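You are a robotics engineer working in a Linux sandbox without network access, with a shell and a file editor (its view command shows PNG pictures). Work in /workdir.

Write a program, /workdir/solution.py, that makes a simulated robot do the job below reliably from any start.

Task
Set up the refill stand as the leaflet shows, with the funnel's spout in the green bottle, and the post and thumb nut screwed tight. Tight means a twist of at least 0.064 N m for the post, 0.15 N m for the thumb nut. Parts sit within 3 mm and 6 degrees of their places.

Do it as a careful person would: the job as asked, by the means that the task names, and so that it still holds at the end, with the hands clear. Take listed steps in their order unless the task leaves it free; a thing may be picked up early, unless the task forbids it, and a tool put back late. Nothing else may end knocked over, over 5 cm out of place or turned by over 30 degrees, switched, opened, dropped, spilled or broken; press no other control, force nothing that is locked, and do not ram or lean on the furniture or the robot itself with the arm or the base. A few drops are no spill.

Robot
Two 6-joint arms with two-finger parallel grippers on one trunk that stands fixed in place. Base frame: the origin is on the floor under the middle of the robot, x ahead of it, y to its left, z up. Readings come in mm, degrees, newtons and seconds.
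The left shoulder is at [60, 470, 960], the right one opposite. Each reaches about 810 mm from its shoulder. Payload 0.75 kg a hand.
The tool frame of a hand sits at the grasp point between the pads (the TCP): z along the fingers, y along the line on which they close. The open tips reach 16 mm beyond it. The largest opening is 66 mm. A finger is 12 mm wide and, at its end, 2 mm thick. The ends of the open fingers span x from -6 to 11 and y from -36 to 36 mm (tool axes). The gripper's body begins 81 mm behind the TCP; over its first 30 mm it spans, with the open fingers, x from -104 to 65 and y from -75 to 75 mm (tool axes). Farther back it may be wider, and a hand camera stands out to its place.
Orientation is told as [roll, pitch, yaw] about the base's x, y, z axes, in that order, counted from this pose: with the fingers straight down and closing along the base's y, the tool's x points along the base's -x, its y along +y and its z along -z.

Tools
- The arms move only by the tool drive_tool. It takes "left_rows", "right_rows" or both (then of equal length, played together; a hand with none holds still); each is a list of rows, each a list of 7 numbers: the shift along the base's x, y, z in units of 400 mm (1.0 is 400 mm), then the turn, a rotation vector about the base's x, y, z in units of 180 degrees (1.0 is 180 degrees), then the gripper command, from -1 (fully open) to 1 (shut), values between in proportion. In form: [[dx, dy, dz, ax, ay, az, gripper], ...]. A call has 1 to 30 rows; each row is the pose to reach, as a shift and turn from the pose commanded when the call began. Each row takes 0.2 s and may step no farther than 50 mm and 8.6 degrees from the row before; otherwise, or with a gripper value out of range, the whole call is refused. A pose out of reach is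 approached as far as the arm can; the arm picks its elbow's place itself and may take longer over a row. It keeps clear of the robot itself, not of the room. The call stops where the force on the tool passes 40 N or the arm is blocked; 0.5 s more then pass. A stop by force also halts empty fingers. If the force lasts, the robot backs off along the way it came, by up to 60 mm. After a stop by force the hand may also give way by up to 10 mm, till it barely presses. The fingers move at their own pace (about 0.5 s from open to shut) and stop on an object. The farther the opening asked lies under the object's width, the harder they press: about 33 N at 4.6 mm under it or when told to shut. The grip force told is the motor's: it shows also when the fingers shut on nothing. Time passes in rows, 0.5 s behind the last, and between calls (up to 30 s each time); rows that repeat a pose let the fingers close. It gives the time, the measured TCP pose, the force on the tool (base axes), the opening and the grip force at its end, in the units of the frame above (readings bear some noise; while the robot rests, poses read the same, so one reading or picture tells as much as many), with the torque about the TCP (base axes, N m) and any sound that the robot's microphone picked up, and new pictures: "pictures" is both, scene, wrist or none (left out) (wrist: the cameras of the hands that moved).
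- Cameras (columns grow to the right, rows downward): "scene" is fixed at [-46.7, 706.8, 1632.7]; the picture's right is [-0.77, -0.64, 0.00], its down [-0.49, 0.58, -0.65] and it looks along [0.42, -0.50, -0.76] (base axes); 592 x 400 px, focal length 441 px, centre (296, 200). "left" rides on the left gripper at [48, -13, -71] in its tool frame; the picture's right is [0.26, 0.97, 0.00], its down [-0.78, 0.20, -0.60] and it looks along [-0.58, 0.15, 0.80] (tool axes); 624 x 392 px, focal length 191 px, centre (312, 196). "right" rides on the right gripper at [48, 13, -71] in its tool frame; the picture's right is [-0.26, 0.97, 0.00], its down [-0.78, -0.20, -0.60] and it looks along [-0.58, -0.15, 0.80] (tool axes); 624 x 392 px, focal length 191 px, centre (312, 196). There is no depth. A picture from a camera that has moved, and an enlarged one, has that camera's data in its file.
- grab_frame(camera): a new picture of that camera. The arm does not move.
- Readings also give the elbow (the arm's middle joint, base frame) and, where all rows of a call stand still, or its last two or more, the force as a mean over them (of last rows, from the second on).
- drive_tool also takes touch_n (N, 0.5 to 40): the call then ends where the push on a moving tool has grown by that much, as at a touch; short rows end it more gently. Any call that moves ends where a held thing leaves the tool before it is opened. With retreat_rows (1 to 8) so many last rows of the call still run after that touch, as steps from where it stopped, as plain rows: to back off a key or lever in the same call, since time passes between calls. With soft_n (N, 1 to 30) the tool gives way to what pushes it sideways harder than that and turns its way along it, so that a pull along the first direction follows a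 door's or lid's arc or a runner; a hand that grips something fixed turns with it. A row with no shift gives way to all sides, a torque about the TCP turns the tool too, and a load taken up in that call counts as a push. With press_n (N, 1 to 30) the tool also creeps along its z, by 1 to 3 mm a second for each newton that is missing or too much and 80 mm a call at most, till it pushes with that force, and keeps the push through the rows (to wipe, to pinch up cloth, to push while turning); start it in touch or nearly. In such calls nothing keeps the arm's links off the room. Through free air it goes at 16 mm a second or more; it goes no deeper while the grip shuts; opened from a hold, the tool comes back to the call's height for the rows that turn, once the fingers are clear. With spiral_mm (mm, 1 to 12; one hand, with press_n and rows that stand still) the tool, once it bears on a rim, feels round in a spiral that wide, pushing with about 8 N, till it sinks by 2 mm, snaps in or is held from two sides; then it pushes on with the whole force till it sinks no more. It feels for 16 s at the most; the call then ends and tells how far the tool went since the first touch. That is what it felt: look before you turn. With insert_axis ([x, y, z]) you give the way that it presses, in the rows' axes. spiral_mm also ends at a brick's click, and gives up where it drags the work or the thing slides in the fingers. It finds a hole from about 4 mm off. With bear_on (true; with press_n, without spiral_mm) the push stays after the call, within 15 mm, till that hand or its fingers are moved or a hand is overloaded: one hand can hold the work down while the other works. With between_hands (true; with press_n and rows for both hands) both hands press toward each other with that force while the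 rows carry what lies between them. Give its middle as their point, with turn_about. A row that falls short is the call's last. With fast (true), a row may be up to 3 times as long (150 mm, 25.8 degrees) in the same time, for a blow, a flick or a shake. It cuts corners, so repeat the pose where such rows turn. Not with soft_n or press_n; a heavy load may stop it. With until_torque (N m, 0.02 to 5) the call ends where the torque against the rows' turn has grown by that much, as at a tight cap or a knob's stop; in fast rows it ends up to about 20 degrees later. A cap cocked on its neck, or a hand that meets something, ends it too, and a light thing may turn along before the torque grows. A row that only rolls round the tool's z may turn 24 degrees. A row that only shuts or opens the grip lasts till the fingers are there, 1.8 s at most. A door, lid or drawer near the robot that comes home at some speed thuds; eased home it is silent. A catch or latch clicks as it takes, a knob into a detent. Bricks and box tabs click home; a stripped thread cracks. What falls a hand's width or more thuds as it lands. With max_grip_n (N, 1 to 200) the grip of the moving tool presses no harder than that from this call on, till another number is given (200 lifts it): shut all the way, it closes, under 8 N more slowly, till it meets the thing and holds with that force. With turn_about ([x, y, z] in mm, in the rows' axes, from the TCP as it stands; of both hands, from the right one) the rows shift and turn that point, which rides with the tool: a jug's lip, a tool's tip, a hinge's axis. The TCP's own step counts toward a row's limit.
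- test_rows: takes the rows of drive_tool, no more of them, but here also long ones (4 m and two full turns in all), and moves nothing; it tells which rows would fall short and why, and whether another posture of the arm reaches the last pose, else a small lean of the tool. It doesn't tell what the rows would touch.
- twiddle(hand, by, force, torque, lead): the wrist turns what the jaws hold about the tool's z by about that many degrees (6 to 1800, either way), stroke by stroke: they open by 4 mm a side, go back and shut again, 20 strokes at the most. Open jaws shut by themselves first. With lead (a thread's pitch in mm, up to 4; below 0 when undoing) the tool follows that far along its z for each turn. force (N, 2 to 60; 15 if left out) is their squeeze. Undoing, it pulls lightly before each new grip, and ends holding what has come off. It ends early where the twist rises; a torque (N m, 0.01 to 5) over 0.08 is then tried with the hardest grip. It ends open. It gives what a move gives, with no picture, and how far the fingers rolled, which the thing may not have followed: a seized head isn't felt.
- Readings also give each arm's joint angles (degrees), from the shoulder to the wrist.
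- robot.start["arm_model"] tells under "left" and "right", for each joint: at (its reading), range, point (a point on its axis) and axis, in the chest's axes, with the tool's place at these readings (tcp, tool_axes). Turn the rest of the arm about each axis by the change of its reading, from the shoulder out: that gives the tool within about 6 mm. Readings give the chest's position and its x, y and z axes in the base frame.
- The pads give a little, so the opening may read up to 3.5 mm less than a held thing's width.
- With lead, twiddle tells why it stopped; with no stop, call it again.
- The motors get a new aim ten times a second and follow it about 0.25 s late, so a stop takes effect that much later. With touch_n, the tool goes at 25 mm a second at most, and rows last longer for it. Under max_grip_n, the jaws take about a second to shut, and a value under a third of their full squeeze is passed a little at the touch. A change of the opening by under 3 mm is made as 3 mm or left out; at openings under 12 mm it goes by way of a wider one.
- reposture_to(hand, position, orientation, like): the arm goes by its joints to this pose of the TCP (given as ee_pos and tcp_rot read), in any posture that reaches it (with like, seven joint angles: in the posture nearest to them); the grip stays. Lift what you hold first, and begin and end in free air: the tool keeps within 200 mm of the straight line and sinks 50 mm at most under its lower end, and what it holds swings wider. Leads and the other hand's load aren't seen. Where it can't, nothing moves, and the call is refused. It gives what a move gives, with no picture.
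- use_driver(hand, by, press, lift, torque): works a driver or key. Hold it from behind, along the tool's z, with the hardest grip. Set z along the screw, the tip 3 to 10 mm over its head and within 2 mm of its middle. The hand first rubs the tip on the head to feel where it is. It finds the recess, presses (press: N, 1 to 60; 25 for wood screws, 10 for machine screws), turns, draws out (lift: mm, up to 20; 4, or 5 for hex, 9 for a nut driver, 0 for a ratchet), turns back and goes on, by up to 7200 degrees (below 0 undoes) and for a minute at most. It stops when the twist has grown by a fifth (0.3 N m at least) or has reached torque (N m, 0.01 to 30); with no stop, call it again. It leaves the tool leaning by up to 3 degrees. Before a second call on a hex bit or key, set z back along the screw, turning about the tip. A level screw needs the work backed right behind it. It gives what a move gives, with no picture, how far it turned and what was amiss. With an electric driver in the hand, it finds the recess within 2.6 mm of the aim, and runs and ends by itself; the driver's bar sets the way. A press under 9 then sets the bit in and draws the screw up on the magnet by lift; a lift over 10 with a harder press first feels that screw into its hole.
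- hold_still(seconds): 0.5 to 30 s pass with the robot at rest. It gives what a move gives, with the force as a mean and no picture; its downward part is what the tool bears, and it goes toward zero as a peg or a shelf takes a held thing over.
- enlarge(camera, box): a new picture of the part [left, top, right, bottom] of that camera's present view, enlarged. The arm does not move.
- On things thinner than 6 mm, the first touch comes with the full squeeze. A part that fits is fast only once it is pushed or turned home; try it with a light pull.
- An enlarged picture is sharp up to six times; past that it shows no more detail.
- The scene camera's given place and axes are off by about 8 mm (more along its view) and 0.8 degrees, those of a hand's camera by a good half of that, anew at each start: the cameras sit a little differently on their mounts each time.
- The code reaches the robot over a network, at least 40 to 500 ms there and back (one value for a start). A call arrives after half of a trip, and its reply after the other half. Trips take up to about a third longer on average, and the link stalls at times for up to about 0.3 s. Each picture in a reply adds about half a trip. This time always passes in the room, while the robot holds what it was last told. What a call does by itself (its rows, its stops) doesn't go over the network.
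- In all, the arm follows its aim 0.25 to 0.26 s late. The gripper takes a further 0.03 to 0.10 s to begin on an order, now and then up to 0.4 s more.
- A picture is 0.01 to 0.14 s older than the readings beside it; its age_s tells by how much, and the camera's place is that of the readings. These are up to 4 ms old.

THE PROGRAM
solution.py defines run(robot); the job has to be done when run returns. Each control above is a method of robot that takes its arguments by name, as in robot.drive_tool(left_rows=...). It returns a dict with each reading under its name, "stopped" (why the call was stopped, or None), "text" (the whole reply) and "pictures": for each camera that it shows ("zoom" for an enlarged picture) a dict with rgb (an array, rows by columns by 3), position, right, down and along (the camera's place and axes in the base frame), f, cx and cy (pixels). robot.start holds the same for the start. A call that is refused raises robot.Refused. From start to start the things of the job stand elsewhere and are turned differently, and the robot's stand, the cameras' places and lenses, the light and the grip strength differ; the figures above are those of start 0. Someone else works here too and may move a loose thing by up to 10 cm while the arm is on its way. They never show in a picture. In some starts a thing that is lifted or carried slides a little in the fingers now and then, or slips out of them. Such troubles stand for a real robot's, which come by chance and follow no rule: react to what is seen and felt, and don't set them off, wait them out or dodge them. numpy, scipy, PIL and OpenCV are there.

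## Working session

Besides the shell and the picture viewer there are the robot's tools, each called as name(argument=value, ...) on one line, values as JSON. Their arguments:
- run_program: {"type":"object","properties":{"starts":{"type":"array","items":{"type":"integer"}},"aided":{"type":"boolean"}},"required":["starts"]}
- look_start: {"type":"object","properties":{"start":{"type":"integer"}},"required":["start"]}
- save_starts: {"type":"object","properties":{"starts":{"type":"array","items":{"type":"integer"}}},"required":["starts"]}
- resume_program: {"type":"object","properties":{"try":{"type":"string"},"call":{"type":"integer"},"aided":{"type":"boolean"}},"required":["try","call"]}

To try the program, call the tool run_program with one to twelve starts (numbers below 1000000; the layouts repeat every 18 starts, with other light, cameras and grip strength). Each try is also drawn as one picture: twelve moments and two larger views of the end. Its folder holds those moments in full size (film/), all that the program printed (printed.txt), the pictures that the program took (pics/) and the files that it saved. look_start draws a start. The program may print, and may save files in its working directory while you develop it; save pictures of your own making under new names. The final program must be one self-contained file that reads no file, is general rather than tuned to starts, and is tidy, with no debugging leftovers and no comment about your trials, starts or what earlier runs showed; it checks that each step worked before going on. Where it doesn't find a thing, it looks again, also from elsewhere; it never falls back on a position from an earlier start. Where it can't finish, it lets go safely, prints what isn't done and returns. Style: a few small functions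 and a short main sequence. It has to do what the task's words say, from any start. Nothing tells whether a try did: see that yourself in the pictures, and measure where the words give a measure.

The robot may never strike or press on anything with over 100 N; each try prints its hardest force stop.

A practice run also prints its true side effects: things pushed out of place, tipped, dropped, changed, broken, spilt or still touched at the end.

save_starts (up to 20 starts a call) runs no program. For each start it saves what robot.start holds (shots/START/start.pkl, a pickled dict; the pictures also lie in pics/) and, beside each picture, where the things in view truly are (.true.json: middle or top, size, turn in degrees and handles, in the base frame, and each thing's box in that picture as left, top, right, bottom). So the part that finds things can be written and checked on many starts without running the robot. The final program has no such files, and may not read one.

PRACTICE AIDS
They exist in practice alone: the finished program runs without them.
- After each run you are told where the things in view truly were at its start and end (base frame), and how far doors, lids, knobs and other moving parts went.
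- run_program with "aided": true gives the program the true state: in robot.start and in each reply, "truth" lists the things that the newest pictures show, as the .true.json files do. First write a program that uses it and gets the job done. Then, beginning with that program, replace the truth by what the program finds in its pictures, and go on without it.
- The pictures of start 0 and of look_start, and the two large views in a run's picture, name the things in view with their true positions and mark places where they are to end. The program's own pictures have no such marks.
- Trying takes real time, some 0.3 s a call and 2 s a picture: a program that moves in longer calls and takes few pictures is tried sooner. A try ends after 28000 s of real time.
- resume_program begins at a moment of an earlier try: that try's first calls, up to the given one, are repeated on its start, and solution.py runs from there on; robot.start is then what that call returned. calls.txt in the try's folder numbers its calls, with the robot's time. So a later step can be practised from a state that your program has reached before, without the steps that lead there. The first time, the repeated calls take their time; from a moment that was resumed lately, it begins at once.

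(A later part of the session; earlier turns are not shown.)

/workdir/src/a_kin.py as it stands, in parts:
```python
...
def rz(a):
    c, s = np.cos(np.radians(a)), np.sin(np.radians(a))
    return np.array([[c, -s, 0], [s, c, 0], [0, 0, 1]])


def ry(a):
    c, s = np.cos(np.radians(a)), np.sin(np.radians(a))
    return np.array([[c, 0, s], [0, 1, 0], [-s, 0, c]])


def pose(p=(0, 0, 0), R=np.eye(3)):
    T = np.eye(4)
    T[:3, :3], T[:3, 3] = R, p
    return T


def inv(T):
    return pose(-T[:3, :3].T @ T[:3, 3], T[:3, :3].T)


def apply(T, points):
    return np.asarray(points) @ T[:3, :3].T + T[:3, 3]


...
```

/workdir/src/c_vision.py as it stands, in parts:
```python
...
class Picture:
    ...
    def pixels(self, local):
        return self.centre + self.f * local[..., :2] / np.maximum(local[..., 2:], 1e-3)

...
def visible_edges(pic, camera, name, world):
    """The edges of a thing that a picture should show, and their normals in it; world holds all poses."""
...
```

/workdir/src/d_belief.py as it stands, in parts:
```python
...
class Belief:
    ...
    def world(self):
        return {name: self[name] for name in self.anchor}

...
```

run_program(starts=[22,23,24,26,29,31,33,34,18,20], aided=true)

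```text
start 22: the program ran to its end; ended at 35 s after 25 calls; force stops 0; side effects: none; picture: runs/013_start22/film.png
truly, at the start (base frame, mm): stand foot middle [462.0, -84.0, 765.0], turned 41.0 degrees; spacer sleeve middle [500.0, -361.0, 815.0], turned -90.0 degrees; ring arm middle [395.0, -384.0, 771.0], turned 100.0 degrees; bottle cup middle [346.0, 281.0, 768.0], turned -90.0 degrees; refill bottle middle [430.0, 270.0, 802.0], turned -113.0 degrees; funnel middle [524.0, 119.0, 771.0], turned -67.0 degrees; strainer middle [337.0, 131.0, 766.0], turned -90.0 degrees; funnel lid middle [400.0, 189.0, 770.0], turned -90.0 degrees; post middle [500.0, -261.0, 839.0], turned -90.0 degrees; thumb nut middle [348.0, -248.0, 763.0], turned 85.0 degrees; funnel board middle [404.0, 189.0, 781.0], turned -90.0 degrees; post board middle [435.0, -307.0, 775.0], turned -90.0 degrees
truly, at the end (base frame, mm): stand foot middle [462.0, -84.0, 765.0], turned 41.0 degrees; spacer sleeve middle [500.0, -361.0, 815.0], turned -90.0 degrees; ring arm middle [395.0, -384.0, 771.0], turned 100.0 degrees; bottle cup middle [346.0, 281.0, 768.0], turned -90.0 degrees; refill bottle middle [430.0, 270.0, 802.0], turned -113.0 degrees; funnel middle [524.0, 119.0, 771.0], turned -67.0 degrees; strainer middle [337.0, 131.0, 766.0], turned -90.0 degrees; funnel lid middle [400.0, 189.0, 770.0], turned -90.0 degrees; post middle [500.0, -261.0, 839.0], turned -90.0 degrees; thumb nut middle [348.0, -248.0, 763.0], turned 85.0 degrees; post board middle [435.0, -307.0, 775.0], turned -90.0 degrees; funnel board middle [404.0, 189.0, 781.0], turned -90.0 degrees

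start 23: the program ran to its end; ended at 35 s after 25 calls; force stops 0; side effects: none; picture: runs/013_start23/film.png
truly, at the start (base frame, mm): stand foot middle [398.0, -156.0, 765.0], turned 98.0 degrees; spacer sleeve middle [428.0, -443.0, 815.0], turned -94.0 degrees; ring arm middle [272.0, -489.0, 770.0], turned -84.0 degrees; bottle cup middle [296.0, 172.0, 768.0], turned -107.0 degrees; refill bottle middle [398.0, 243.0, 769.0], turned -2.0 degrees; funnel middle [474.0, 13.0, 770.0], turned -108.0 degrees; strainer middle [281.0, -31.0, 766.0], turned -94.0 degrees; funnel lid middle [351.0, 76.0, 770.0], turned -91.0 degrees; post middle [434.0, -343.0, 839.0], turned -94.0 degrees; thumb nut middle [349.0, -383.0, 763.0], turned 112.0 degrees; funnel board middle [354.0, 76.0, 781.0], turned -91.0 degrees; post board middle [366.0, -384.0, 775.0], turned -94.0 degrees; refill stand leaflet middle [627.0, 69.0, 883.0], turned -87.0 degrees; crumpled wet wipe middle [594.0, -326.0, 762.0], its own corners [[528.0, -287.0, 778.0], [560.0, -363.0, 753.0], [630.0, -380.0, 770.0], [619.0, -283.0, 753.0]], 54% lying open; fresh wet wipe middle [640.0, -441.0, 760.0], its own corners [[564.0, -422.0, 760.0], [565.0, -460.0, 760.0], [715.0, -460.0, 760.0], [714.0, -422.0, 760.0]], 65% lying open; pack of wet wipes middle [640.0, -442.0, 759.0]
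truly, at the end (base frame, mm): stand foot middle [398.0, -156.0, 765.0], turned 98.0 degrees; spacer sleeve middle [428.0, -443.0, 815.0], turned -94.0 degrees; ring arm middle [272.0, -489.0, 770.0], turned -84.0 degrees; bottle cup middle [296.0, 172.0, 768.0], turned -107.0 degrees; refill bottle middle [398.0, 243.0, 769.0], turned -2.0 degrees; funnel middle [474.0, 13.0, 770.0], turned -108.0 degrees; strainer middle [281.0, -31.0, 766.0], turned -94.0 degrees; funnel lid middle [351.0, 76.0, 770.0], turned -91.0 degrees; post middle [434.0, -343.0, 839.0], turned -94.0 degrees; thumb nut middle [349.0, -383.0, 763.0], turned 112.0 degrees; post board middle [366.0, -384.0, 775.0], turned -94.0 degrees

start 24: the program ran to its end; ended at 36 s after 25 calls; force stops 0; side effects: none; picture: runs/013_start24/film.png
truly, at the start (base frame, mm): stand foot middle [364.0, -51.0, 765.0], turned 91.0 degrees; spacer sleeve middle [421.0, -344.0, 815.0], turned -81.0 degrees; ring arm middle [302.0, -418.0, 769.0], turned -40.0 degrees; bottle cup middle [280.0, 263.0, 768.0], turned 48.0 degrees; refill bottle middle [501.0, 253.0, 769.0], turned 84.0 degrees; funnel middle [409.0, 163.0, 798.0], turned 128.0 degrees; strainer middle [243.0, 137.0, 766.0], turned 92.0 degrees; funnel lid middle [319.0, 177.0, 770.0], turned -93.0 degrees; post middle [406.0, -245.0, 839.0], turned -81.0 degrees; thumb nut middle [255.0, -247.0, 763.0], turned 34.0 degrees; funnel board middle [323.0, 177.0, 781.0], turned -93.0 degrees; post board middle [348.0, -299.0, 775.0], turned -81.0 degrees; refill stand leaflet middle [629.0, 109.0, 883.0], turned -98.0 degrees; crumpled wet wipe middle [594.0, -226.0, 762.0], its own corners [[528.0, -187.0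, 778.0], [560.0, -263.0, 753.0], [630.0, -280.0, 770.0], [619.0, -183.0, 753.0]], 54% lying open; fresh wet wipe middle [639.0, -341.0, 760.0], its own corners [[564.0, -323.0, 760.0], [564.0, -360.0, 760.0], [714.0, -360.0, 760.0], [714.0, -322.0, 760.0]], 65% lying open; pack of wet wipes middle [640.0, -342.0, 759.0]
truly, at the end (base frame, mm): stand foot middle [364.0, -51.0, 765.0], turned 91.0 degrees; spacer sleeve middle [421.0, -344.0, 815.0], turned -81.0 degrees; ring arm middle [302.0, -418.0, 769.0], turned -40.0 degrees; bottle cup middle [280.0, 263.0, 768.0], turned 48.0 degrees; refill bottle middle [501.0, 253.0, 769.0], turned 84.0 degrees; funnel middle [409.0, 163.0, 798.0], turned 128.0 degrees; funnel lid middle [319.0, 177.0, 770.0], turned -93.0 degrees; post middle [406.0, -245.0, 839.0], turned -81.0 degrees; thumb nut middle [255.0, -247.0, 763.0], turned 34.0 degrees; post board middle [348.0, -299.0, 775.0], turned -81.0 degrees; funnel board middle [323.0, 177.0, 781.0], turned -93.0 degrees

start 26: the program ran to its end; ended at 32 s after 25 calls; force stops 0; side effects: none; picture: runs/013_start26/film.png
truly, at the start (base frame, mm): stand foot middle [362.0, -123.0, 765.0], turned 131.0 degrees; spacer sleeve middle [414.0, -421.0, 815.0], turned -79.0 degrees; ring arm middle [337.0, -426.0, 771.0], turned 88.0 degrees; bottle cup middle [258.0, 226.0, 768.0], turned -14.0 degrees; refill bottle middle [477.0, 240.0, 769.0], turned 99.0 degrees; funnel middle [486.0, 133.0, 768.0], turned 24.0 degrees; strainer middle [322.0, 61.0, 766.0], turned -80.0 degrees; funnel lid middle [324.0, 148.0, 770.0], turned -80.0 degrees; post middle [396.0, -323.0, 839.0], turned -79.0 degrees; thumb nut middle [413.0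, -373.0, 763.0], turned -153.0 degrees; post board middle [340.0, -379.0, 775.0], turned -79.0 degrees; funnel board middle [328.0, 149.0, 781.0], turned -80.0 degrees; crumpled wet wipe middle [594.0, -276.0, 762.0], its own corners [[528.0, -237.0, 778.0], [560.0, -313.0, 753.0], [630.0, -330.0, 770.0], [619.0, -233.0, 753.0]], 54% lying open; fresh wet wipe middle [639.0, -391.0, 760.0], its own corners [[564.0, -373.0, 760.0], [564.0, -410.0, 760.0], [714.0, -410.0, 760.0], [714.0, -372.0, 760.0]], 65% lying open; pack of wet wipes middle [640.0, -392.0, 759.0]; refill stand leaflet middle [638.0, 105.0, 883.0], turned -92.0 degrees
truly, at the end (base frame, mm): stand foot middle [362.0, -123.0, 765.0], turned 131.0 degrees; spacer sleeve middle [414.0, -421.0, 815.0], turned -79.0 degrees; ring arm middle [337.0, -426.0, 771.0], turned 88.0 degrees; bottle cup middle [258.0, 226.0, 768.0], turned -14.0 degrees; refill bottle middle [477.0, 240.0, 769.0], turned 99.0 degrees; funnel middle [486.0, 133.0, 768.0], turned 24.0 degrees; strainer middle [322.0, 61.0, 766.0], turned -80.0 degrees; funnel lid middle [324.0, 148.0, 770.0], turned -80.0 degrees; post middle [396.0, -323.0, 839.0], turned -79.0 degrees; thumb nut middle [413.0, -373.0, 763.0], turned -153.0 degrees; post board middle [340.0, -379.0, 775.0], turned -79.0 degrees

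start 29: the program ran to its end; ended at 32 s after 25 calls; force stops 0; side effects: none; picture: runs/013_start29/film.png
truly, at the start (base frame, mm): stand foot middle [392.0, -102.0, 765.0], turned 153.0 degrees; spacer sleeve middle [409.0, -439.0, 815.0], turned -89.0 degrees; ring arm middle [287.0, -303.0, 771.0], turned -150.0 degrees; bottle cup middle [286.0, 213.0, 768.0], turned -117.0 degrees; refill bottle middle [412.0, 193.0, 802.0], turned 23.0 degrees; funnel middle [465.0, 121.0, 772.0], turned -82.0 degrees; strainer middle [246.0, 56.0, 766.0], turned -73.0 degrees; funnel lid middle [343.0, 100.0, 770.0], turned 10.0 degrees; post middle [408.0, -339.0, 839.0], turned -89.0 degrees; thumb nut middle [456.0, -386.0, 761.0], turned -113.0 degrees; funnel board middle [320.0, 126.0, 781.0], turned -85.0 degrees; refill stand leaflet middle [610.0, 52.0, 883.0], turned -89.0 degrees; post board middle [343.0, -385.0, 775.0], turned -89.0 degrees; crumpled wet wipe middle [594.0, -276.0, 762.0], its own corners [[528.0, -237.0, 778.0], [560.0, -313.0, 753.0], [630.0, -330.0, 770.0], [619.0, -233.0, 753.0]], 54% lying open
truly, at the end (base frame, mm): stand foot middle [392.0, -102.0, 765.0], turned 153.0 degrees; spacer sleeve middle [409.0, -439.0, 815.0], turned -89.0 degrees; ring arm middle [287.0, -303.0, 771.0], turned -150.0 degrees; bottle cup middle [286.0, 213.0, 768.0], turned -117.0 degrees; refill bottle middle [412.0, 193.0, 802.0], turned 23.0 degrees; funnel middle [465.0, 121.0, 772.0], turned -82.0 degrees; strainer middle [246.0, 56.0, 766.0], turned -73.0 degrees; funnel lid middle [343.0, 100.0, 770.0], turned 10.0 degrees; post middle [408.0, -339.0, 839.0], turned -89.0 degrees; thumb nut middle [456.0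, -386.0, 761.0], turned -113.0 degrees; post board middle [343.0, -385.0, 775.0], turned -89.0 degrees

start 31: the program ran to its end; ended at 36 s after 25 calls; force stops 0; side effects: none; picture: runs/013_start31/film.png
truly, at the start (base frame, mm): stand foot middle [477.0, -136.0, 765.0], turned -70.0 degrees; spacer sleeve middle [511.0, -402.0, 815.0], turned -85.0 degrees; ring arm middle [444.0, -447.0, 771.0], turned 101.0 degrees; bottle cup middle [383.0, 210.0, 768.0], turned 119.0 degrees; refill bottle middle [604.0, 197.0, 769.0], turned 103.0 degrees; funnel middle [547.0, 23.0, 798.0], turned 141.0 degrees; strainer middle [456.0, 12.0, 766.0], turned -26.0 degrees; funnel lid middle [476.0, 111.0, 770.0], turned 84.0 degrees; post middle [501.0, -303.0, 839.0], turned -85.0 degrees; thumb nut middle [377.0, -461.0, 761.0], turned -39.0 degrees; funnel board middle [452.0, 121.0, 781.0], turned -89.0 degrees; post board middle [441.0, -354.0, 775.0], turned -85.0 degrees; refill stand leaflet middle [737.0, 95.0, 883.0], turned -97.0 degrees; crumpled wet wipe middle [694.0, -276.0, 762.0], its own corners [[628.0, -237.0, 778.0], [660.0, -313.0, 753.0], [730.0, -330.0, 770.0], [719.0, -233.0, 753.0]], 54% lying open
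truly, at the end (base frame, mm): stand foot middle [477.0, -136.0, 765.0], turned -70.0 degrees; spacer sleeve middle [511.0, -402.0, 815.0], turned -85.0 degrees; ring arm middle [444.0, -447.0, 771.0], turned 101.0 degrees; bottle cup middle [383.0, 210.0, 768.0], turned 119.0 degrees; refill bottle middle [604.0, 197.0, 769.0], turned 103.0 degrees; funnel middle [547.0, 23.0, 798.0], turned 141.0 degrees; strainer middle [456.0, 12.0, 766.0], turned -26.0 degrees; funnel lid middle [476.0, 111.0, 770.0], turned 84.0 degrees; post middle [501.0, -303.0, 839.0], turned -85.0 degrees; thumb nut middle [377.0, -461.0, 761.0], turned -39.0 degrees; post board middle [441.0, -354.0, 775.0], turned -85.0 degrees

start 33: the program ran to its end; ended at 34 s after 25 calls; force stops 0; side effects: none; picture: runs/013_start33/film.png
truly, at the start (base frame, mm): stand foot middle [389.0, 40.0, 765.0], turned 19.0 degrees; spacer sleeve middle [420.0, -274.0, 815.0], turned -82.0 degrees; ring arm middle [359.0, -191.0, 771.0], turned -82.0 degrees; bottle cup middle [300.0, 332.0, 768.0], turned -98.0 degrees; refill bottle middle [424.0, 348.0, 802.0], turned 23.0 degrees; funnel middle [468.0, 206.0, 771.0], turned 119.0 degrees; strainer middle [281.0, 165.0, 766.0], turned -76.0 degrees; funnel lid middle [380.0, 267.0, 770.0], turned -102.0 degrees; post middle [406.0, -175.0, 839.0], turned -82.0 degrees; thumb nut middle [359.0, -294.0, 763.0], turned -44.0 degrees; post board middle [348.0, -228.0, 775.0], turned -82.0 degrees; crumpled wet wipe middle [594.0, -126.0, 762.0], its own corners [[528.0, -87.0, 778.0], [560.0, -163.0, 753.0], [630.0, -180.0, 770.0], [619.0, -83.0, 753.0]], 54% lying open; funnel board middle [359.0, 264.0, 781.0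], turned -98.0 degrees; fresh wet wipe middle [640.0, -241.0, 760.0], its own corners [[564.0, -222.0, 760.0], [565.0, -260.0, 760.0], [715.0, -260.0, 760.0], [714.0, -222.0, 760.0]], 65% lying open; pack of wet wipes middle [640.0, -242.0, 759.0]; plastic basket middle [673.0, -193.0, 788.0], turned -90.0 degrees
truly, at the end (base frame, mm): stand foot middle [389.0, 40.0, 765.0], turned 19.0 degrees; spacer sleeve middle [420.0, -274.0, 815.0], turned -82.0 degrees; ring arm middle [359.0, -191.0, 771.0], turned -82.0 degrees; bottle cup middle [300.0, 332.0, 768.0], turned -98.0 degrees; refill bottle middle [424.0, 348.0, 802.0], turned 23.0 degrees; funnel middle [468.0, 206.0, 771.0], turned 119.0 degrees; strainer middle [281.0, 165.0, 766.0], turned -76.0 degrees; funnel lid middle [380.0, 267.0, 770.0], turned -102.0 degrees; post middle [406.0, -175.0, 839.0], turned -82.0 degrees; thumb nut middle [359.0, -294.0, 763.0], turned -44.0 degrees; funnel board middle [359.0, 264.0, 781.0], turned -98.0 degrees; post board middle [348.0, -228.0, 775.0], turned -82.0 degrees
truly, parts that move: spray bottle trigger turns from 0 (shut) to 20 (open) degrees: -0 at the start, -0 to -0 on the way, -0 at the end

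start 34: the program ran to its end; ended at 33 s after 25 calls; force stops 0; side effects: none; picture: runs/013_start34/film.png
truly, at the start (base frame, mm): stand foot middle [378.0, -69.0, 765.0], turned 17.0 degrees; spacer sleeve middle [417.0, -333.0, 815.0], turned -90.0 degrees; ring arm middle [352.0, -247.0, 771.0], turned -91.0 degrees; bottle cup middle [331.0, 291.0, 766.0], turned 8.0 degrees; refill bottle middle [421.0, 15.0, 780.0], turned -165.0 degrees; funnel middle [271.0, 170.0, 798.0], turned -2.0 degrees; strainer middle [295.0, 59.0, 765.0], turned -109.0 degrees; funnel lid middle [423.0, 258.0, 770.0], turned 71.0 degrees; post middle [416.0, -233.0, 839.0], turned -90.0 degrees; thumb nut middle [341.0, -342.0, 763.0], turned -27.0 degrees; post board middle [352.0, -279.0, 775.0], turned -90.0 degrees; funnel board middle [350.0, 175.0, 781.0], turned -90.0 degrees; crumpled wet wipe middle [594.0, -226.0, 762.0], its own corners [[528.0, -187.0, 778.0], [560.0, -263.0, 753.0], [630.0, -280.0, 770.0], [619.0, -183.0, 753.0]], 54% lying open; refill stand leaflet middle [663.0, 68.0, 883.0], turned -90.0 degrees; fresh wet wipe middle [639.0, -341.0, 760.0], its own corners [[564.0, -323.0, 760.0], [564.0, -360.0, 760.0], [714.0, -360.0, 760.0], [714.0, -322.0, 760.0]], 65% lying open; pack of wet wipes middle [640.0, -342.0, 759.0]
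truly, at the end (base frame, mm): stand foot middle [378.0, -69.0, 765.0], turned 17.0 degrees; spacer sleeve middle [417.0, -333.0, 815.0], turned -90.0 degrees; ring arm middle [352.0, -247.0, 771.0], turned -91.0 degrees; bottle cup middle [331.0, 291.0, 766.0], turned 8.0 degrees; refill bottle middle [421.0, 15.0, 780.0], turned -165.0 degrees; funnel middle [271.0, 170.0, 798.0], turned -2.0 degrees; strainer middle [295.0, 59.0, 765.0], turned -109.0 degrees; funnel lid middle [423.0, 258.0, 770.0], turned 71.0 degrees; post middle [416.0, -233.0, 839.0], turned -90.0 degrees; thumb nut middle [341.0, -342.0, 763.0], turned -27.0 degrees; post board middle [352.0, -279.0, 775.0], turned -90.0 degrees; funnel board middle [350.0, 175.0, 781.0], turned -90.0 degrees

start 18: the program ran to its end; ended at 37 s after 25 calls; force stops 0; side effects: none; picture: runs/013_start18/film.png
truly, at the start (base frame, mm): stand foot middle [476.0, -78.0, 765.0], turned -34.0 degrees; spacer sleeve middle [511.0, -396.0, 815.0], turned -101.0 degrees; ring arm middle [440.0, -267.0, 771.0], turned -13.0 degrees; bottle cup middle [358.0, 284.0, 767.0], turned 124.0 degrees; refill bottle middle [444.0, 252.0, 802.0], turned 10.0 degrees; funnel middle [495.0, 86.0, 798.0], turned 38.0 degrees; strainer middle [523.0, 261.0, 766.0], turned 59.0 degrees; funnel lid middle [364.0, 82.0, 770.0], turned -75.0 degrees; post middle [530.0, -298.0, 839.0], turned -101.0 degrees; thumb nut middle [350.0, -367.0, 763.0], turned 123.0 degrees; funnel board middle [446.0, 177.0, 781.0], turned -85.0 degrees; refill stand leaflet middle [731.0, 194.0, 883.0], turned -80.0 degrees; post board middle [458.0, -330.0, 775.0], turned -101.0 degrees
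truly, at the end (base frame, mm): stand foot middle [476.0, -78.0, 765.0], turned -34.0 degrees; spacer sleeve middle [511.0, -396.0, 815.0], turned -101.0 degrees; ring arm middle [440.0, -267.0, 771.0], turned -13.0 degrees; bottle cup middle [358.0, 284.0, 767.0], turned 124.0 degrees; refill bottle middle [444.0, 252.0, 802.0], turned 10.0 degrees; funnel middle [495.0, 86.0, 798.0], turned 38.0 degrees; strainer middle [523.0, 261.0, 766.0], turned 59.0 degrees; funnel lid middle [364.0, 82.0, 770.0], turned -75.0 degrees; post middle [530.0, -298.0, 839.0], turned -101.0 degrees; thumb nut middle [350.0, -367.0, 763.0], turned 123.0 degrees; post board middle [458.0, -330.0, 775.0], turned -101.0 degrees

start 20: the program ran to its end; ended at 33 s after 25 calls; force stops 0; side effects: none; picture: runs/013_start20/film.png
truly, at the start (base frame, mm): stand foot middle [392.0, -19.0, 765.0], turned -180.0 degrees; spacer sleeve middle [480.0, -275.0, 815.0], turned -87.0 degrees; ring arm middle [342.0, -280.0, 771.0], turned 99.0 degrees; bottle cup middle [325.0, 374.0, 768.0], turned -87.0 degrees; refill bottle middle [400.0, 364.0, 802.0], turned -177.0 degrees; funnel middle [472.0, 256.0, 798.0], turned 82.0 degrees; strainer middle [317.0, 188.0, 766.0], turned -34.0 degrees; funnel lid middle [483.0, 159.0, 769.0], turned -29.0 degrees; post middle [476.0, -175.0, 839.0], turned -87.0 degrees; thumb nut middle [316.0, -175.0, 763.0], turned -110.0 degrees; post board middle [413.0, -223.0, 775.0], turned -87.0 degrees; funnel board middle [377.0, 273.0, 781.0], turned -93.0 degrees; crumpled wet wipe middle [644.0, -126.0, 762.0], its own corners [[578.0, -87.0, 778.0], [610.0, -163.0, 753.0], [680.0, -180.0, 770.0], [669.0, -83.0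, 753.0]], 54% lying open
truly, at the end (base frame, mm): stand foot middle [392.0, -19.0, 765.0], turned -180.0 degrees; spacer sleeve middle [480.0, -275.0, 815.0], turned -87.0 degrees; ring arm middle [342.0, -280.0, 771.0], turned 99.0 degrees; bottle cup middle [325.0, 374.0, 768.0], turned -87.0 degrees; refill bottle middle [400.0, 364.0, 802.0], turned -177.0 degrees; funnel middle [472.0, 256.0, 798.0], turned 82.0 degrees; strainer middle [317.0, 188.0, 766.0], turned -34.0 degrees; funnel lid middle [483.0, 159.0, 769.0], turned -29.0 degrees; post middle [476.0, -175.0, 839.0], turned -87.0 degrees; thumb nut middle [316.0, -175.0, 763.0], turned -110.0 degrees; funnel board middle [377.0, 273.0, 781.0], turned -93.0 degrees; post board middle [413.0, -223.0, 775.0], turned -87.0 degrees
truly, parts that move: elbow rub flip lid turns from 0 (shut) to 150 (open) degrees: -0 at the start, -0 to -0 on the way, -0 at the end; night lotion flip lid turns from 0 (shut) to 150 (open) degrees: -0 at the start, -0 to -0 on the way, -0 at the end
```

```bash
cd /workdir
cat > dev.py <<'E'
import pickle,sys,json,glob,time
for _f in sorted(glob.glob('/workdir/src/*.py')): exec(compile(open(_f).read(),_f,'exec'))
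np.set_printoptions(precision=2,suppress=True,linewidth=170)
SH={'stand foot':'foot','spacer sleeve':'sleeve','ring arm':'ring arm','bottle cup':'cup','refill bottle':'bottle','funnel lid':'lid','thumb nut':'thumb nut','post board':'post board','funnel board':'funnel board','funnel':'funnel','post':'post','strainer':'strainer','refill stand leaflet':'leaflet'}
def truth_pose(t):
    if 'leaflet' in t['name']:
        R=rz(t['yaw']+90);return pose(np.r_[t['centre'][:2],750]+R@[-96.5,0,0],R@ry(20))
    R=rz(t['yaw']);off=np.array([43.5 if t['name']=='ring arm' else 0,0,t['size'][2]/2])
    p=np.array(t['centre'])-R@off
    if not t['tilt']: p[2]=t['foot_top_z'][0]
    return pose(p,R)
def draw(pic,cam,world,sc=2,names=None):
    im=cv2.resize(pic.rgb,None,fx=sc,fy=sc,interpolation=cv2.INTER_CUBIC)
    for n in names or world:
        e,_=visible_edges(pic,cam,n,world)
        for uv,o in zip(pic.pixels(apply(inv(cam)@world[n],e[:,:3])),e[:,9]):
            cv2.circle(im,tuple(((uv+.5)*sc*16-8).round().astype(int).tolist()),10,(255,0,255) if o else (0,255,255),-1,cv2.LINE_AA,4)
    return im
def save(path,ims,cols=2):
    h=max(i.shape[0] for i in ims);w=max(i.shape[1] for i in ims)
    M=np.zeros((h*((len(ims)+cols-1)//cols),w*cols,3),np.uint8)
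    for k,i in enumerate(ims): M[k//cols*h:k//cols*h+i.shape[0],k%cols*w:k%cols*w+i.shape[1]]=i
    cv2.imwrite(path,M[...,::-1])
def loadpic(f):
    d=json.load(open(f[:-4]+'.json'));d['rgb']=cv2.imread(f)[...,::-1].copy();return Picture(d)
SURVEY=(18,20,22,23,24,26,29,31,33,34)
def survey_log(s): return pickle.load(open(f'/workdir/runs/013_start{s}/log.pkl','rb'))
E
python3 - <<'E'
from dev import *
ims=[]
for s in SURVEY:
    L=survey_log(s)
    for k in (1,4): ims.append(L[k]['shots'][0]['rgb'][:215,130:490])
save('v/a.png',ims,4)
E
```

```text
(no output)
```

View /workdir/v/a.png

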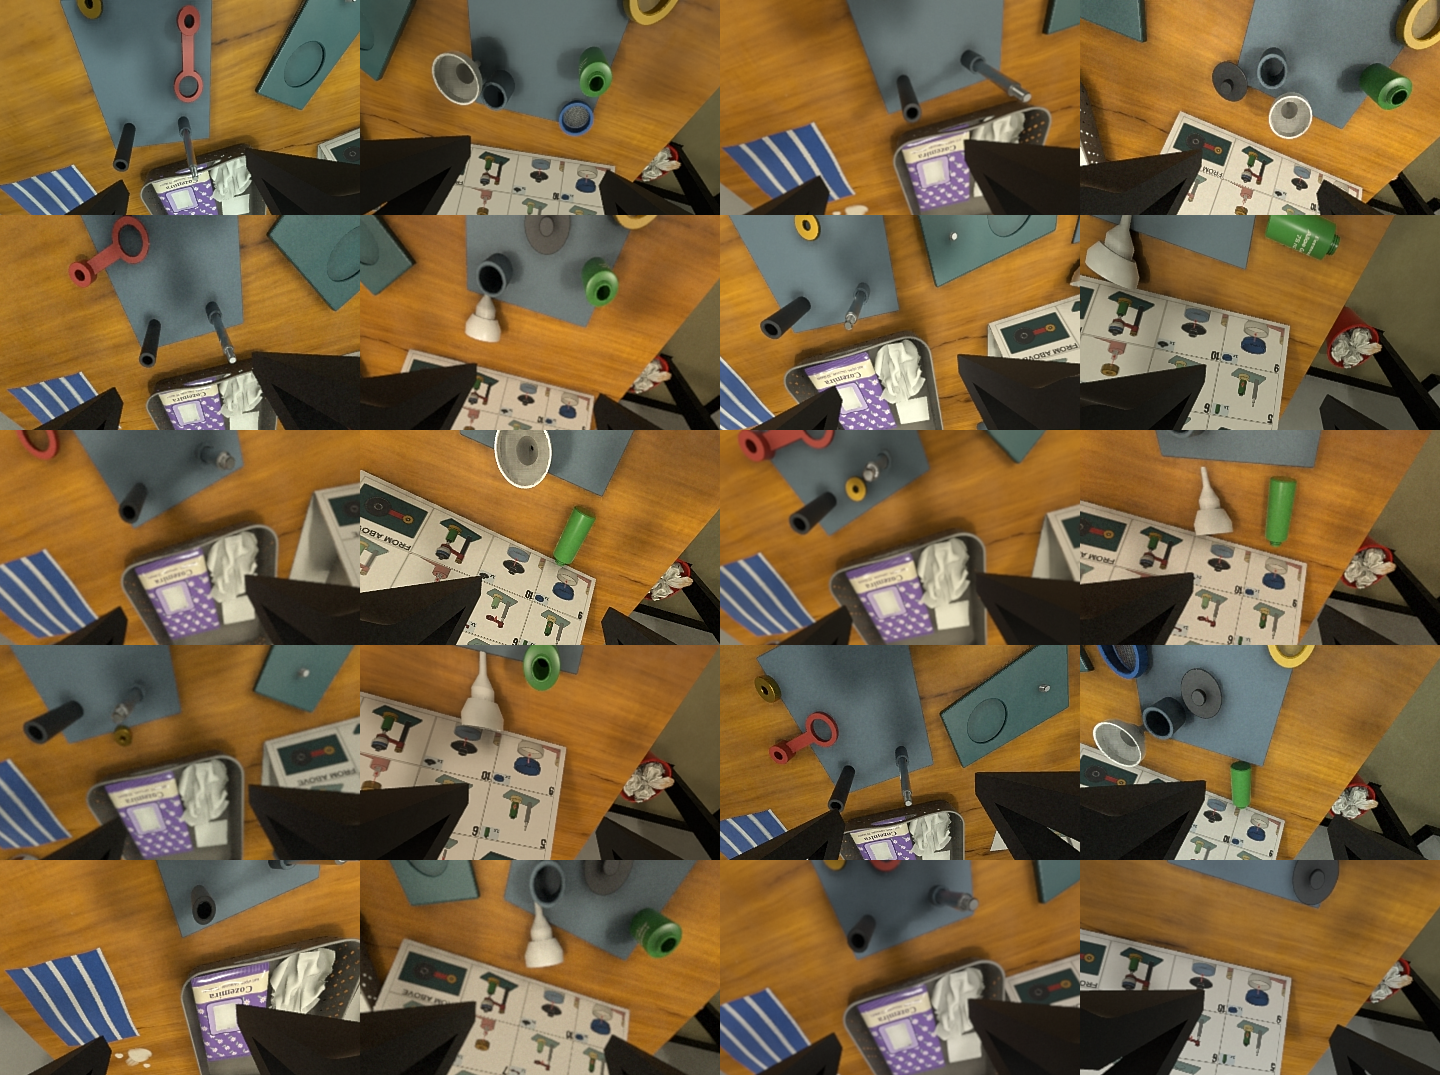

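```bash
cd /workdir && ls . src tools runs && wc -l src/*.py && cat src/a_kin.py src/b_shapes.py
```

```text
.:
base.py
cal0.pkl
cal12.pkl
cal7.pkl
dev.py
exp.py
geo_cams.pkl
geo_fit.pkl
kin.py
mounts.pkl
old
pics
runs
shapes.py
shots
solution.py
src
start0
t1.py
t10.py
t11.py
t2.py
t3.py
t4.py
t5.py
t6.py
t7.py
t8.py
t9.py
tools
v
vis.py

runs:
002_start0
003_start0
004_start1
005_start0
005_start12
005_start7
006_start0
006_start12
006_start7
007_start12
008_start0
008_start7
009_start0
010_start0
011_start3
012_start22
013_start18
013_start20
013_start22
013_start23
013_start24
013_start26
013_start29
013_start31
013_start33
013_start34

src:
a_kin.py
b_shapes.py
c_vision.py
d_belief.py
e_arm.py

tools:
build.py
mont.py
plan.py
tr.py
  132 src/a_kin.py
   69 src/b_shapes.py
  176 src/c_vision.py
  160 src/d_belief.py
  117 src/e_arm.py
  654 total
"""Sets up the refill stand. Lengths are in mm, angles in degrees, poses are 4 x 4 matrices."""
import itertools

import cv2
import numpy as np
from scipy.optimize import least_squares
from scipy.spatial import ConvexHull
from scipy.spatial.transform import Rotation as Rot

norm = np.linalg.norm


class Trouble(Exception):
    """A step did not work out."""


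# ---------------------------------------------------------------- poses and the arms' kinematics

UP = np.array([0., 0., 1.])
DOWN = np.diag([-1., 1., -1.])
SHOULDER = {'left': np.array([60., 470., 960.]), 'right': np.array([60., -470., 960.])}
MIRROR = {'left': np.array([-1, 1, 1, -1, 1, -1]), 'right': np.ones(6)}
UPPER, BEND, FORE, HAND = 305.85, 11.23, 300., 199.8
Q_MIN = np.array([-170, -95, 30, -165, 16, -165.])
Q_MAX = np.array([170, 65, 165, 165, 120, 165.])


def turn(vector):
    return Rot.from_rotvec(vector, degrees=True).as_matrix()


def rz(a):
    c, s = np.cos(np.radians(a)), np.sin(np.radians(a))
    return np.array([[c, -s, 0], [s, c, 0], [0, 0, 1]])


def ry(a):
    c, s = np.cos(np.radians(a)), np.sin(np.radians(a))
    return np.array([[c, 0, s], [0, 1, 0], [-s, 0, c]])


def pose(p=(0, 0, 0), R=np.eye(3)):
    T = np.eye(4)
    T[:3, :3], T[:3, 3] = R, p
    return T


def inv(T):
    return pose(-T[:3, :3].T @ T[:3, 3], T[:3, :3].T)


def apply(T, points):
    return np.asarray(points) @ T[:3, :3].T + T[:3, 3]


def shift(T, d):
    return pose(T[:3, 3] + d, T[:3, :3])


def nudge(T, d):
    return pose(T[:3, 3] + d[:3], turn(d[3:]) @ T[:3, :3])


def between(A, B):
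    return np.r_[B[:3, 3] - A[:3, 3], Rot.from_matrix(B[:3, :3] @ A[:3, :3].T).as_rotvec(degrees=True)]


def carry(J, lever):
    """The motions J (six rows) as they are felt at the end of a lever."""
    return np.vstack([J[:3] + np.radians(np.cross(J[3:].T, lever)).T, J[3:]])


def bearing(v):
    return np.degrees(np.arctan2(v[1], v[0]))


def angle(a, b):
    return np.degrees(np.arccos(np.clip(a @ b / norm(a) / norm(b), -1, 1)))


def wrap(a):
    return (a + 180) % 360 - 180


def aim(azimuth, tilt=0):
    """A tool that points down, its fingers swung by tilt toward azimuth and its camera on the other side."""
    return rz(azimuth) @ ry(180 - tilt)


def links(side, q):
    """The elbow's and the wrist's places, the tool's pose and the joints' axes."""
    base = rz(q[0])
    elbow = SHOULDER[side] + base @ ry(q[1] + BEND)[:, 2] * UPPER
    fore = base @ ry(q[1] + q[2])
    wrist = elbow + fore[:, 2] * FORE
    rolled = fore @ rz(q[3])
    R = rolled @ ry(q[4]) @ rz(q[5])
    axes = np.array([UP, base[:, 1], base[:, 1], fore[:, 2], rolled[:, 1], R[:, 2]])
    return elbow, wrist, pose(wrist + R[:, 2] * HAND, R), axes


def forward(side, q):
    return links(side, q)[2]


def jacobian(side, q):
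    """The tool's motion per degree of each joint, and the share of the arm's weight that each joint bears."""
    elbow, wrist, T, axes = links(side, q)
    pivots = np.array([SHOULDER[side], SHOULDER[side], elbow, wrist, wrist, wrist])
    masses = np.array([(SHOULDER[side] + elbow) / 2, (elbow + wrist) / 2, wrist + T[:3, 2] * 80])
    levers = np.array([(masses[k:] - p).sum(0) for k, p in zip((0, 0, 1, 2, 2, 2), pivots)])
    load = (np.cross(UP, levers) * axes).sum(1) / 600
    return np.hstack([np.radians(np.cross(axes, T[:3, 3] - pivots)), axes]).T, load


def inverse(side, T):
    """The joint angles for a tool pose; out of reach, those of the stretched arm."""
    w = T[:3, 3] - T[:3, 2] * HAND - SHOULDER[side]
    c = np.clip((w @ w - UPPER ** 2 - FORE ** 2) / (2 * UPPER * FORE), -1, 1)
    bend = np.arccos(c)
    lean = np.arctan2(np.hypot(w[0], w[1]), w[2]) - np.arctan2(FORE * np.sin(bend), UPPER + FORE * c)
    q = np.degrees([np.arctan2(w[1], w[0]), lean, bend]) + [0, -BEND, BEND]
    M = (rz(q[0]) @ ry(q[1] + q[2])).T @ T[:3, :3]
    wrist = np.arctan2(M[1, 2], M[0, 2]), np.arccos(np.clip(M[2, 2], -1, 1)), np.arctan2(M[2, 1], -M[2, 0])
    return np.r_[q, np.degrees(wrist)]


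def leeway(q):
    """How far the joint nearest to the end of its useful range is from it."""
    return min((q - Q_MIN).min(), (Q_MAX - q).min())


# ---------------------------------------------------------------- the shapes of the things and of the hand

TABLE, BOARD = 750., 6.
STUD, RECESS = -50., 28.


def lathe(*profile, x=0., y=0.):
    """A body of revolution; the profile is a run of (radius, height)."""
    return 'lathe', np.array([x, y, 0.]), np.array(profile, float)


def box(x0, x1, y0, y1, z0, z1, bevel=0.5):
    return 'box', np.array([[x0, y0, z0], [x1, y1, z1]], float), bevel


SHAPES = {
    'post board': [box(-95, 95, -105, 105, 0, 6, 2.4),
                   lathe((12, 6), (10.4, 6), (10.4, 50.4), (7.4, 50.8), (7.4, 6), x=-45, y=65)],
    'funnel board': [box(-105, 105, -105, 105, 0, 6, 2.4),
                     lathe((22, 6), (20.2, 6), (20.2, 61.3), (15.4, 61.3), (15.4, 6), x=55, y=60)],
    'leaflet': [box(-1.5, 0, -210, 210, 0, 282)],
    'foot': [box(-85, 85, -50, 50, 0, 16, 1.8),
             lathe((6, 16.5), (3.9, 16.5), (3.9, 29.3), (3, 30.3), (0, 30.3), x=STUD),
             lathe((40, 16), (31.3, 16), (29.8, 14.5), (29.8, 10), (0, 10), x=RECESS)],
    'post': [lathe((0, 0), (6, 0), (6, 143.4), (5.4, 144), (4, 144), (4, 165), (3, 166), (0, 166))],
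    'sleeve': [lathe((6.5, 0), (11, 0), (11, 117.4), (10.4, 118), (7.5, 118), (6.5, 117), (6.5, 0))],
    'cup': [lathe((19.6, 0), (28, 0), (29, 1), (29, 23.3), (28.3, 24), (20.9, 24), (19.6, 22.7), (19.6, 0))],
    'bottle': [lathe((0, 0), (17, 0), (19, 2), (19, 78.5), (18.6, 79.9), (9.7, 80.2), (9.7, 92), (7.9, 91.7),
                     (7.9, 70), (0, 70))],
    'ring arm': [lathe((6.4, 0), (13.3, 0), (14, 0.7), (14, 29.4), (13.4, 30), (6.4, 29.5), (6.4, 0)),
                 lathe((15.5, 0), (23, 0), (23, 10), (15.5, 10), (15.5, 0), x=RECESS - STUD),
                 box(12, 57, -8, 8, 0, 11.3)],
    'thumb nut': [lathe((4.3, 0), (14, 0), (14, 13.2), (13.2, 14), (5.1, 14), (4.3, 13.2), (4.3, 0))],
    'funnel': [lathe((0, 0), (3.8, 0), (4.6, 22), (14.8, 38), (14.8, 46), (16.8, 46), (29, 70), (29, 84),
                     (26.6, 83.5), (26.6, 70.3), (13, 48), (0, 30))],
    'strainer': [lathe((0, 0), (25, 0), (26.1, 1.1), (26.1, 9.5), (29, 9.5), (29, 21), (25, 21), (23.9, 19.9),
                       (23.9, 2), (22, 2), (22, 1), (0, 1))],
    'lid': [lathe((0, 0), (23.3, 0), (23.3, 6), (29, 6), (29, 10), (7, 10), (7, 17), (9, 18), (9, 27.5), (8.5, 28),
                  (0, 28))],
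}
BOARDS = 'post board', 'funnel board'

FINGER_EDGES = np.array([[(-1.6, -0.07, 16), (-23, 5.85, -45)], [(-1.6, -0.07, 16), (8.4, 0, 16.1)],
                         [(8.15, 2.03, 16), (14.2, 15.11, -14)]])
FINGER = [np.array([(-2, 0, 16), (8.5, 0, 16), (8.5, 2, 16), (-2, 2, 16), (-23.5, 5.8, -46), (15.5, 17, -18),
                    (17.5, 5, -46), (-17, 5, -70), (17.5, 5, -62)]),
          np.array([(15.5, 16, -16), (17.5, 30, -24), (18.5, 38, -32), (18.5, 39, -42), (18.5, 30, -62),
                    (17.5, 5, -62), (-17, 5, -70), (-17, 35, -38)])]
PALM = [np.array(list(itertools.product(*span)), float) for span in (
    [(-104, 65), (-75, 75), (-150, -81)], [(-150, 40), (-45, 45), (-230, -111)], [(30, 66), (-35, 35), (-81, -62)])]


def surface(name, step):
    """Points all over a thing, about step apart."""
    out = []
    for kind, a, b in SHAPES[name]:
        if kind == 'box':
            out += itertools.product(*(np.linspace(lo, hi, int((hi - lo) / step) + 2) for lo, hi in a.T))
            continue
        for p, q in zip(b, b[1:]):
            for r, z in np.linspace(p, q, int(norm(q - p) / step) + 1, endpoint=False):
                around = np.linspace(0, 2 * np.pi, 4 * int(1.6 * r / step + 1), endpoint=False)
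                out += list(a + np.c_[r * np.cos(around), r * np.sin(around), z + 0 * around])
    return np.array(out)


SKIN = {name: surface(name, 20 if name == 'leaflet' else 8) for name in SHAPES}
```

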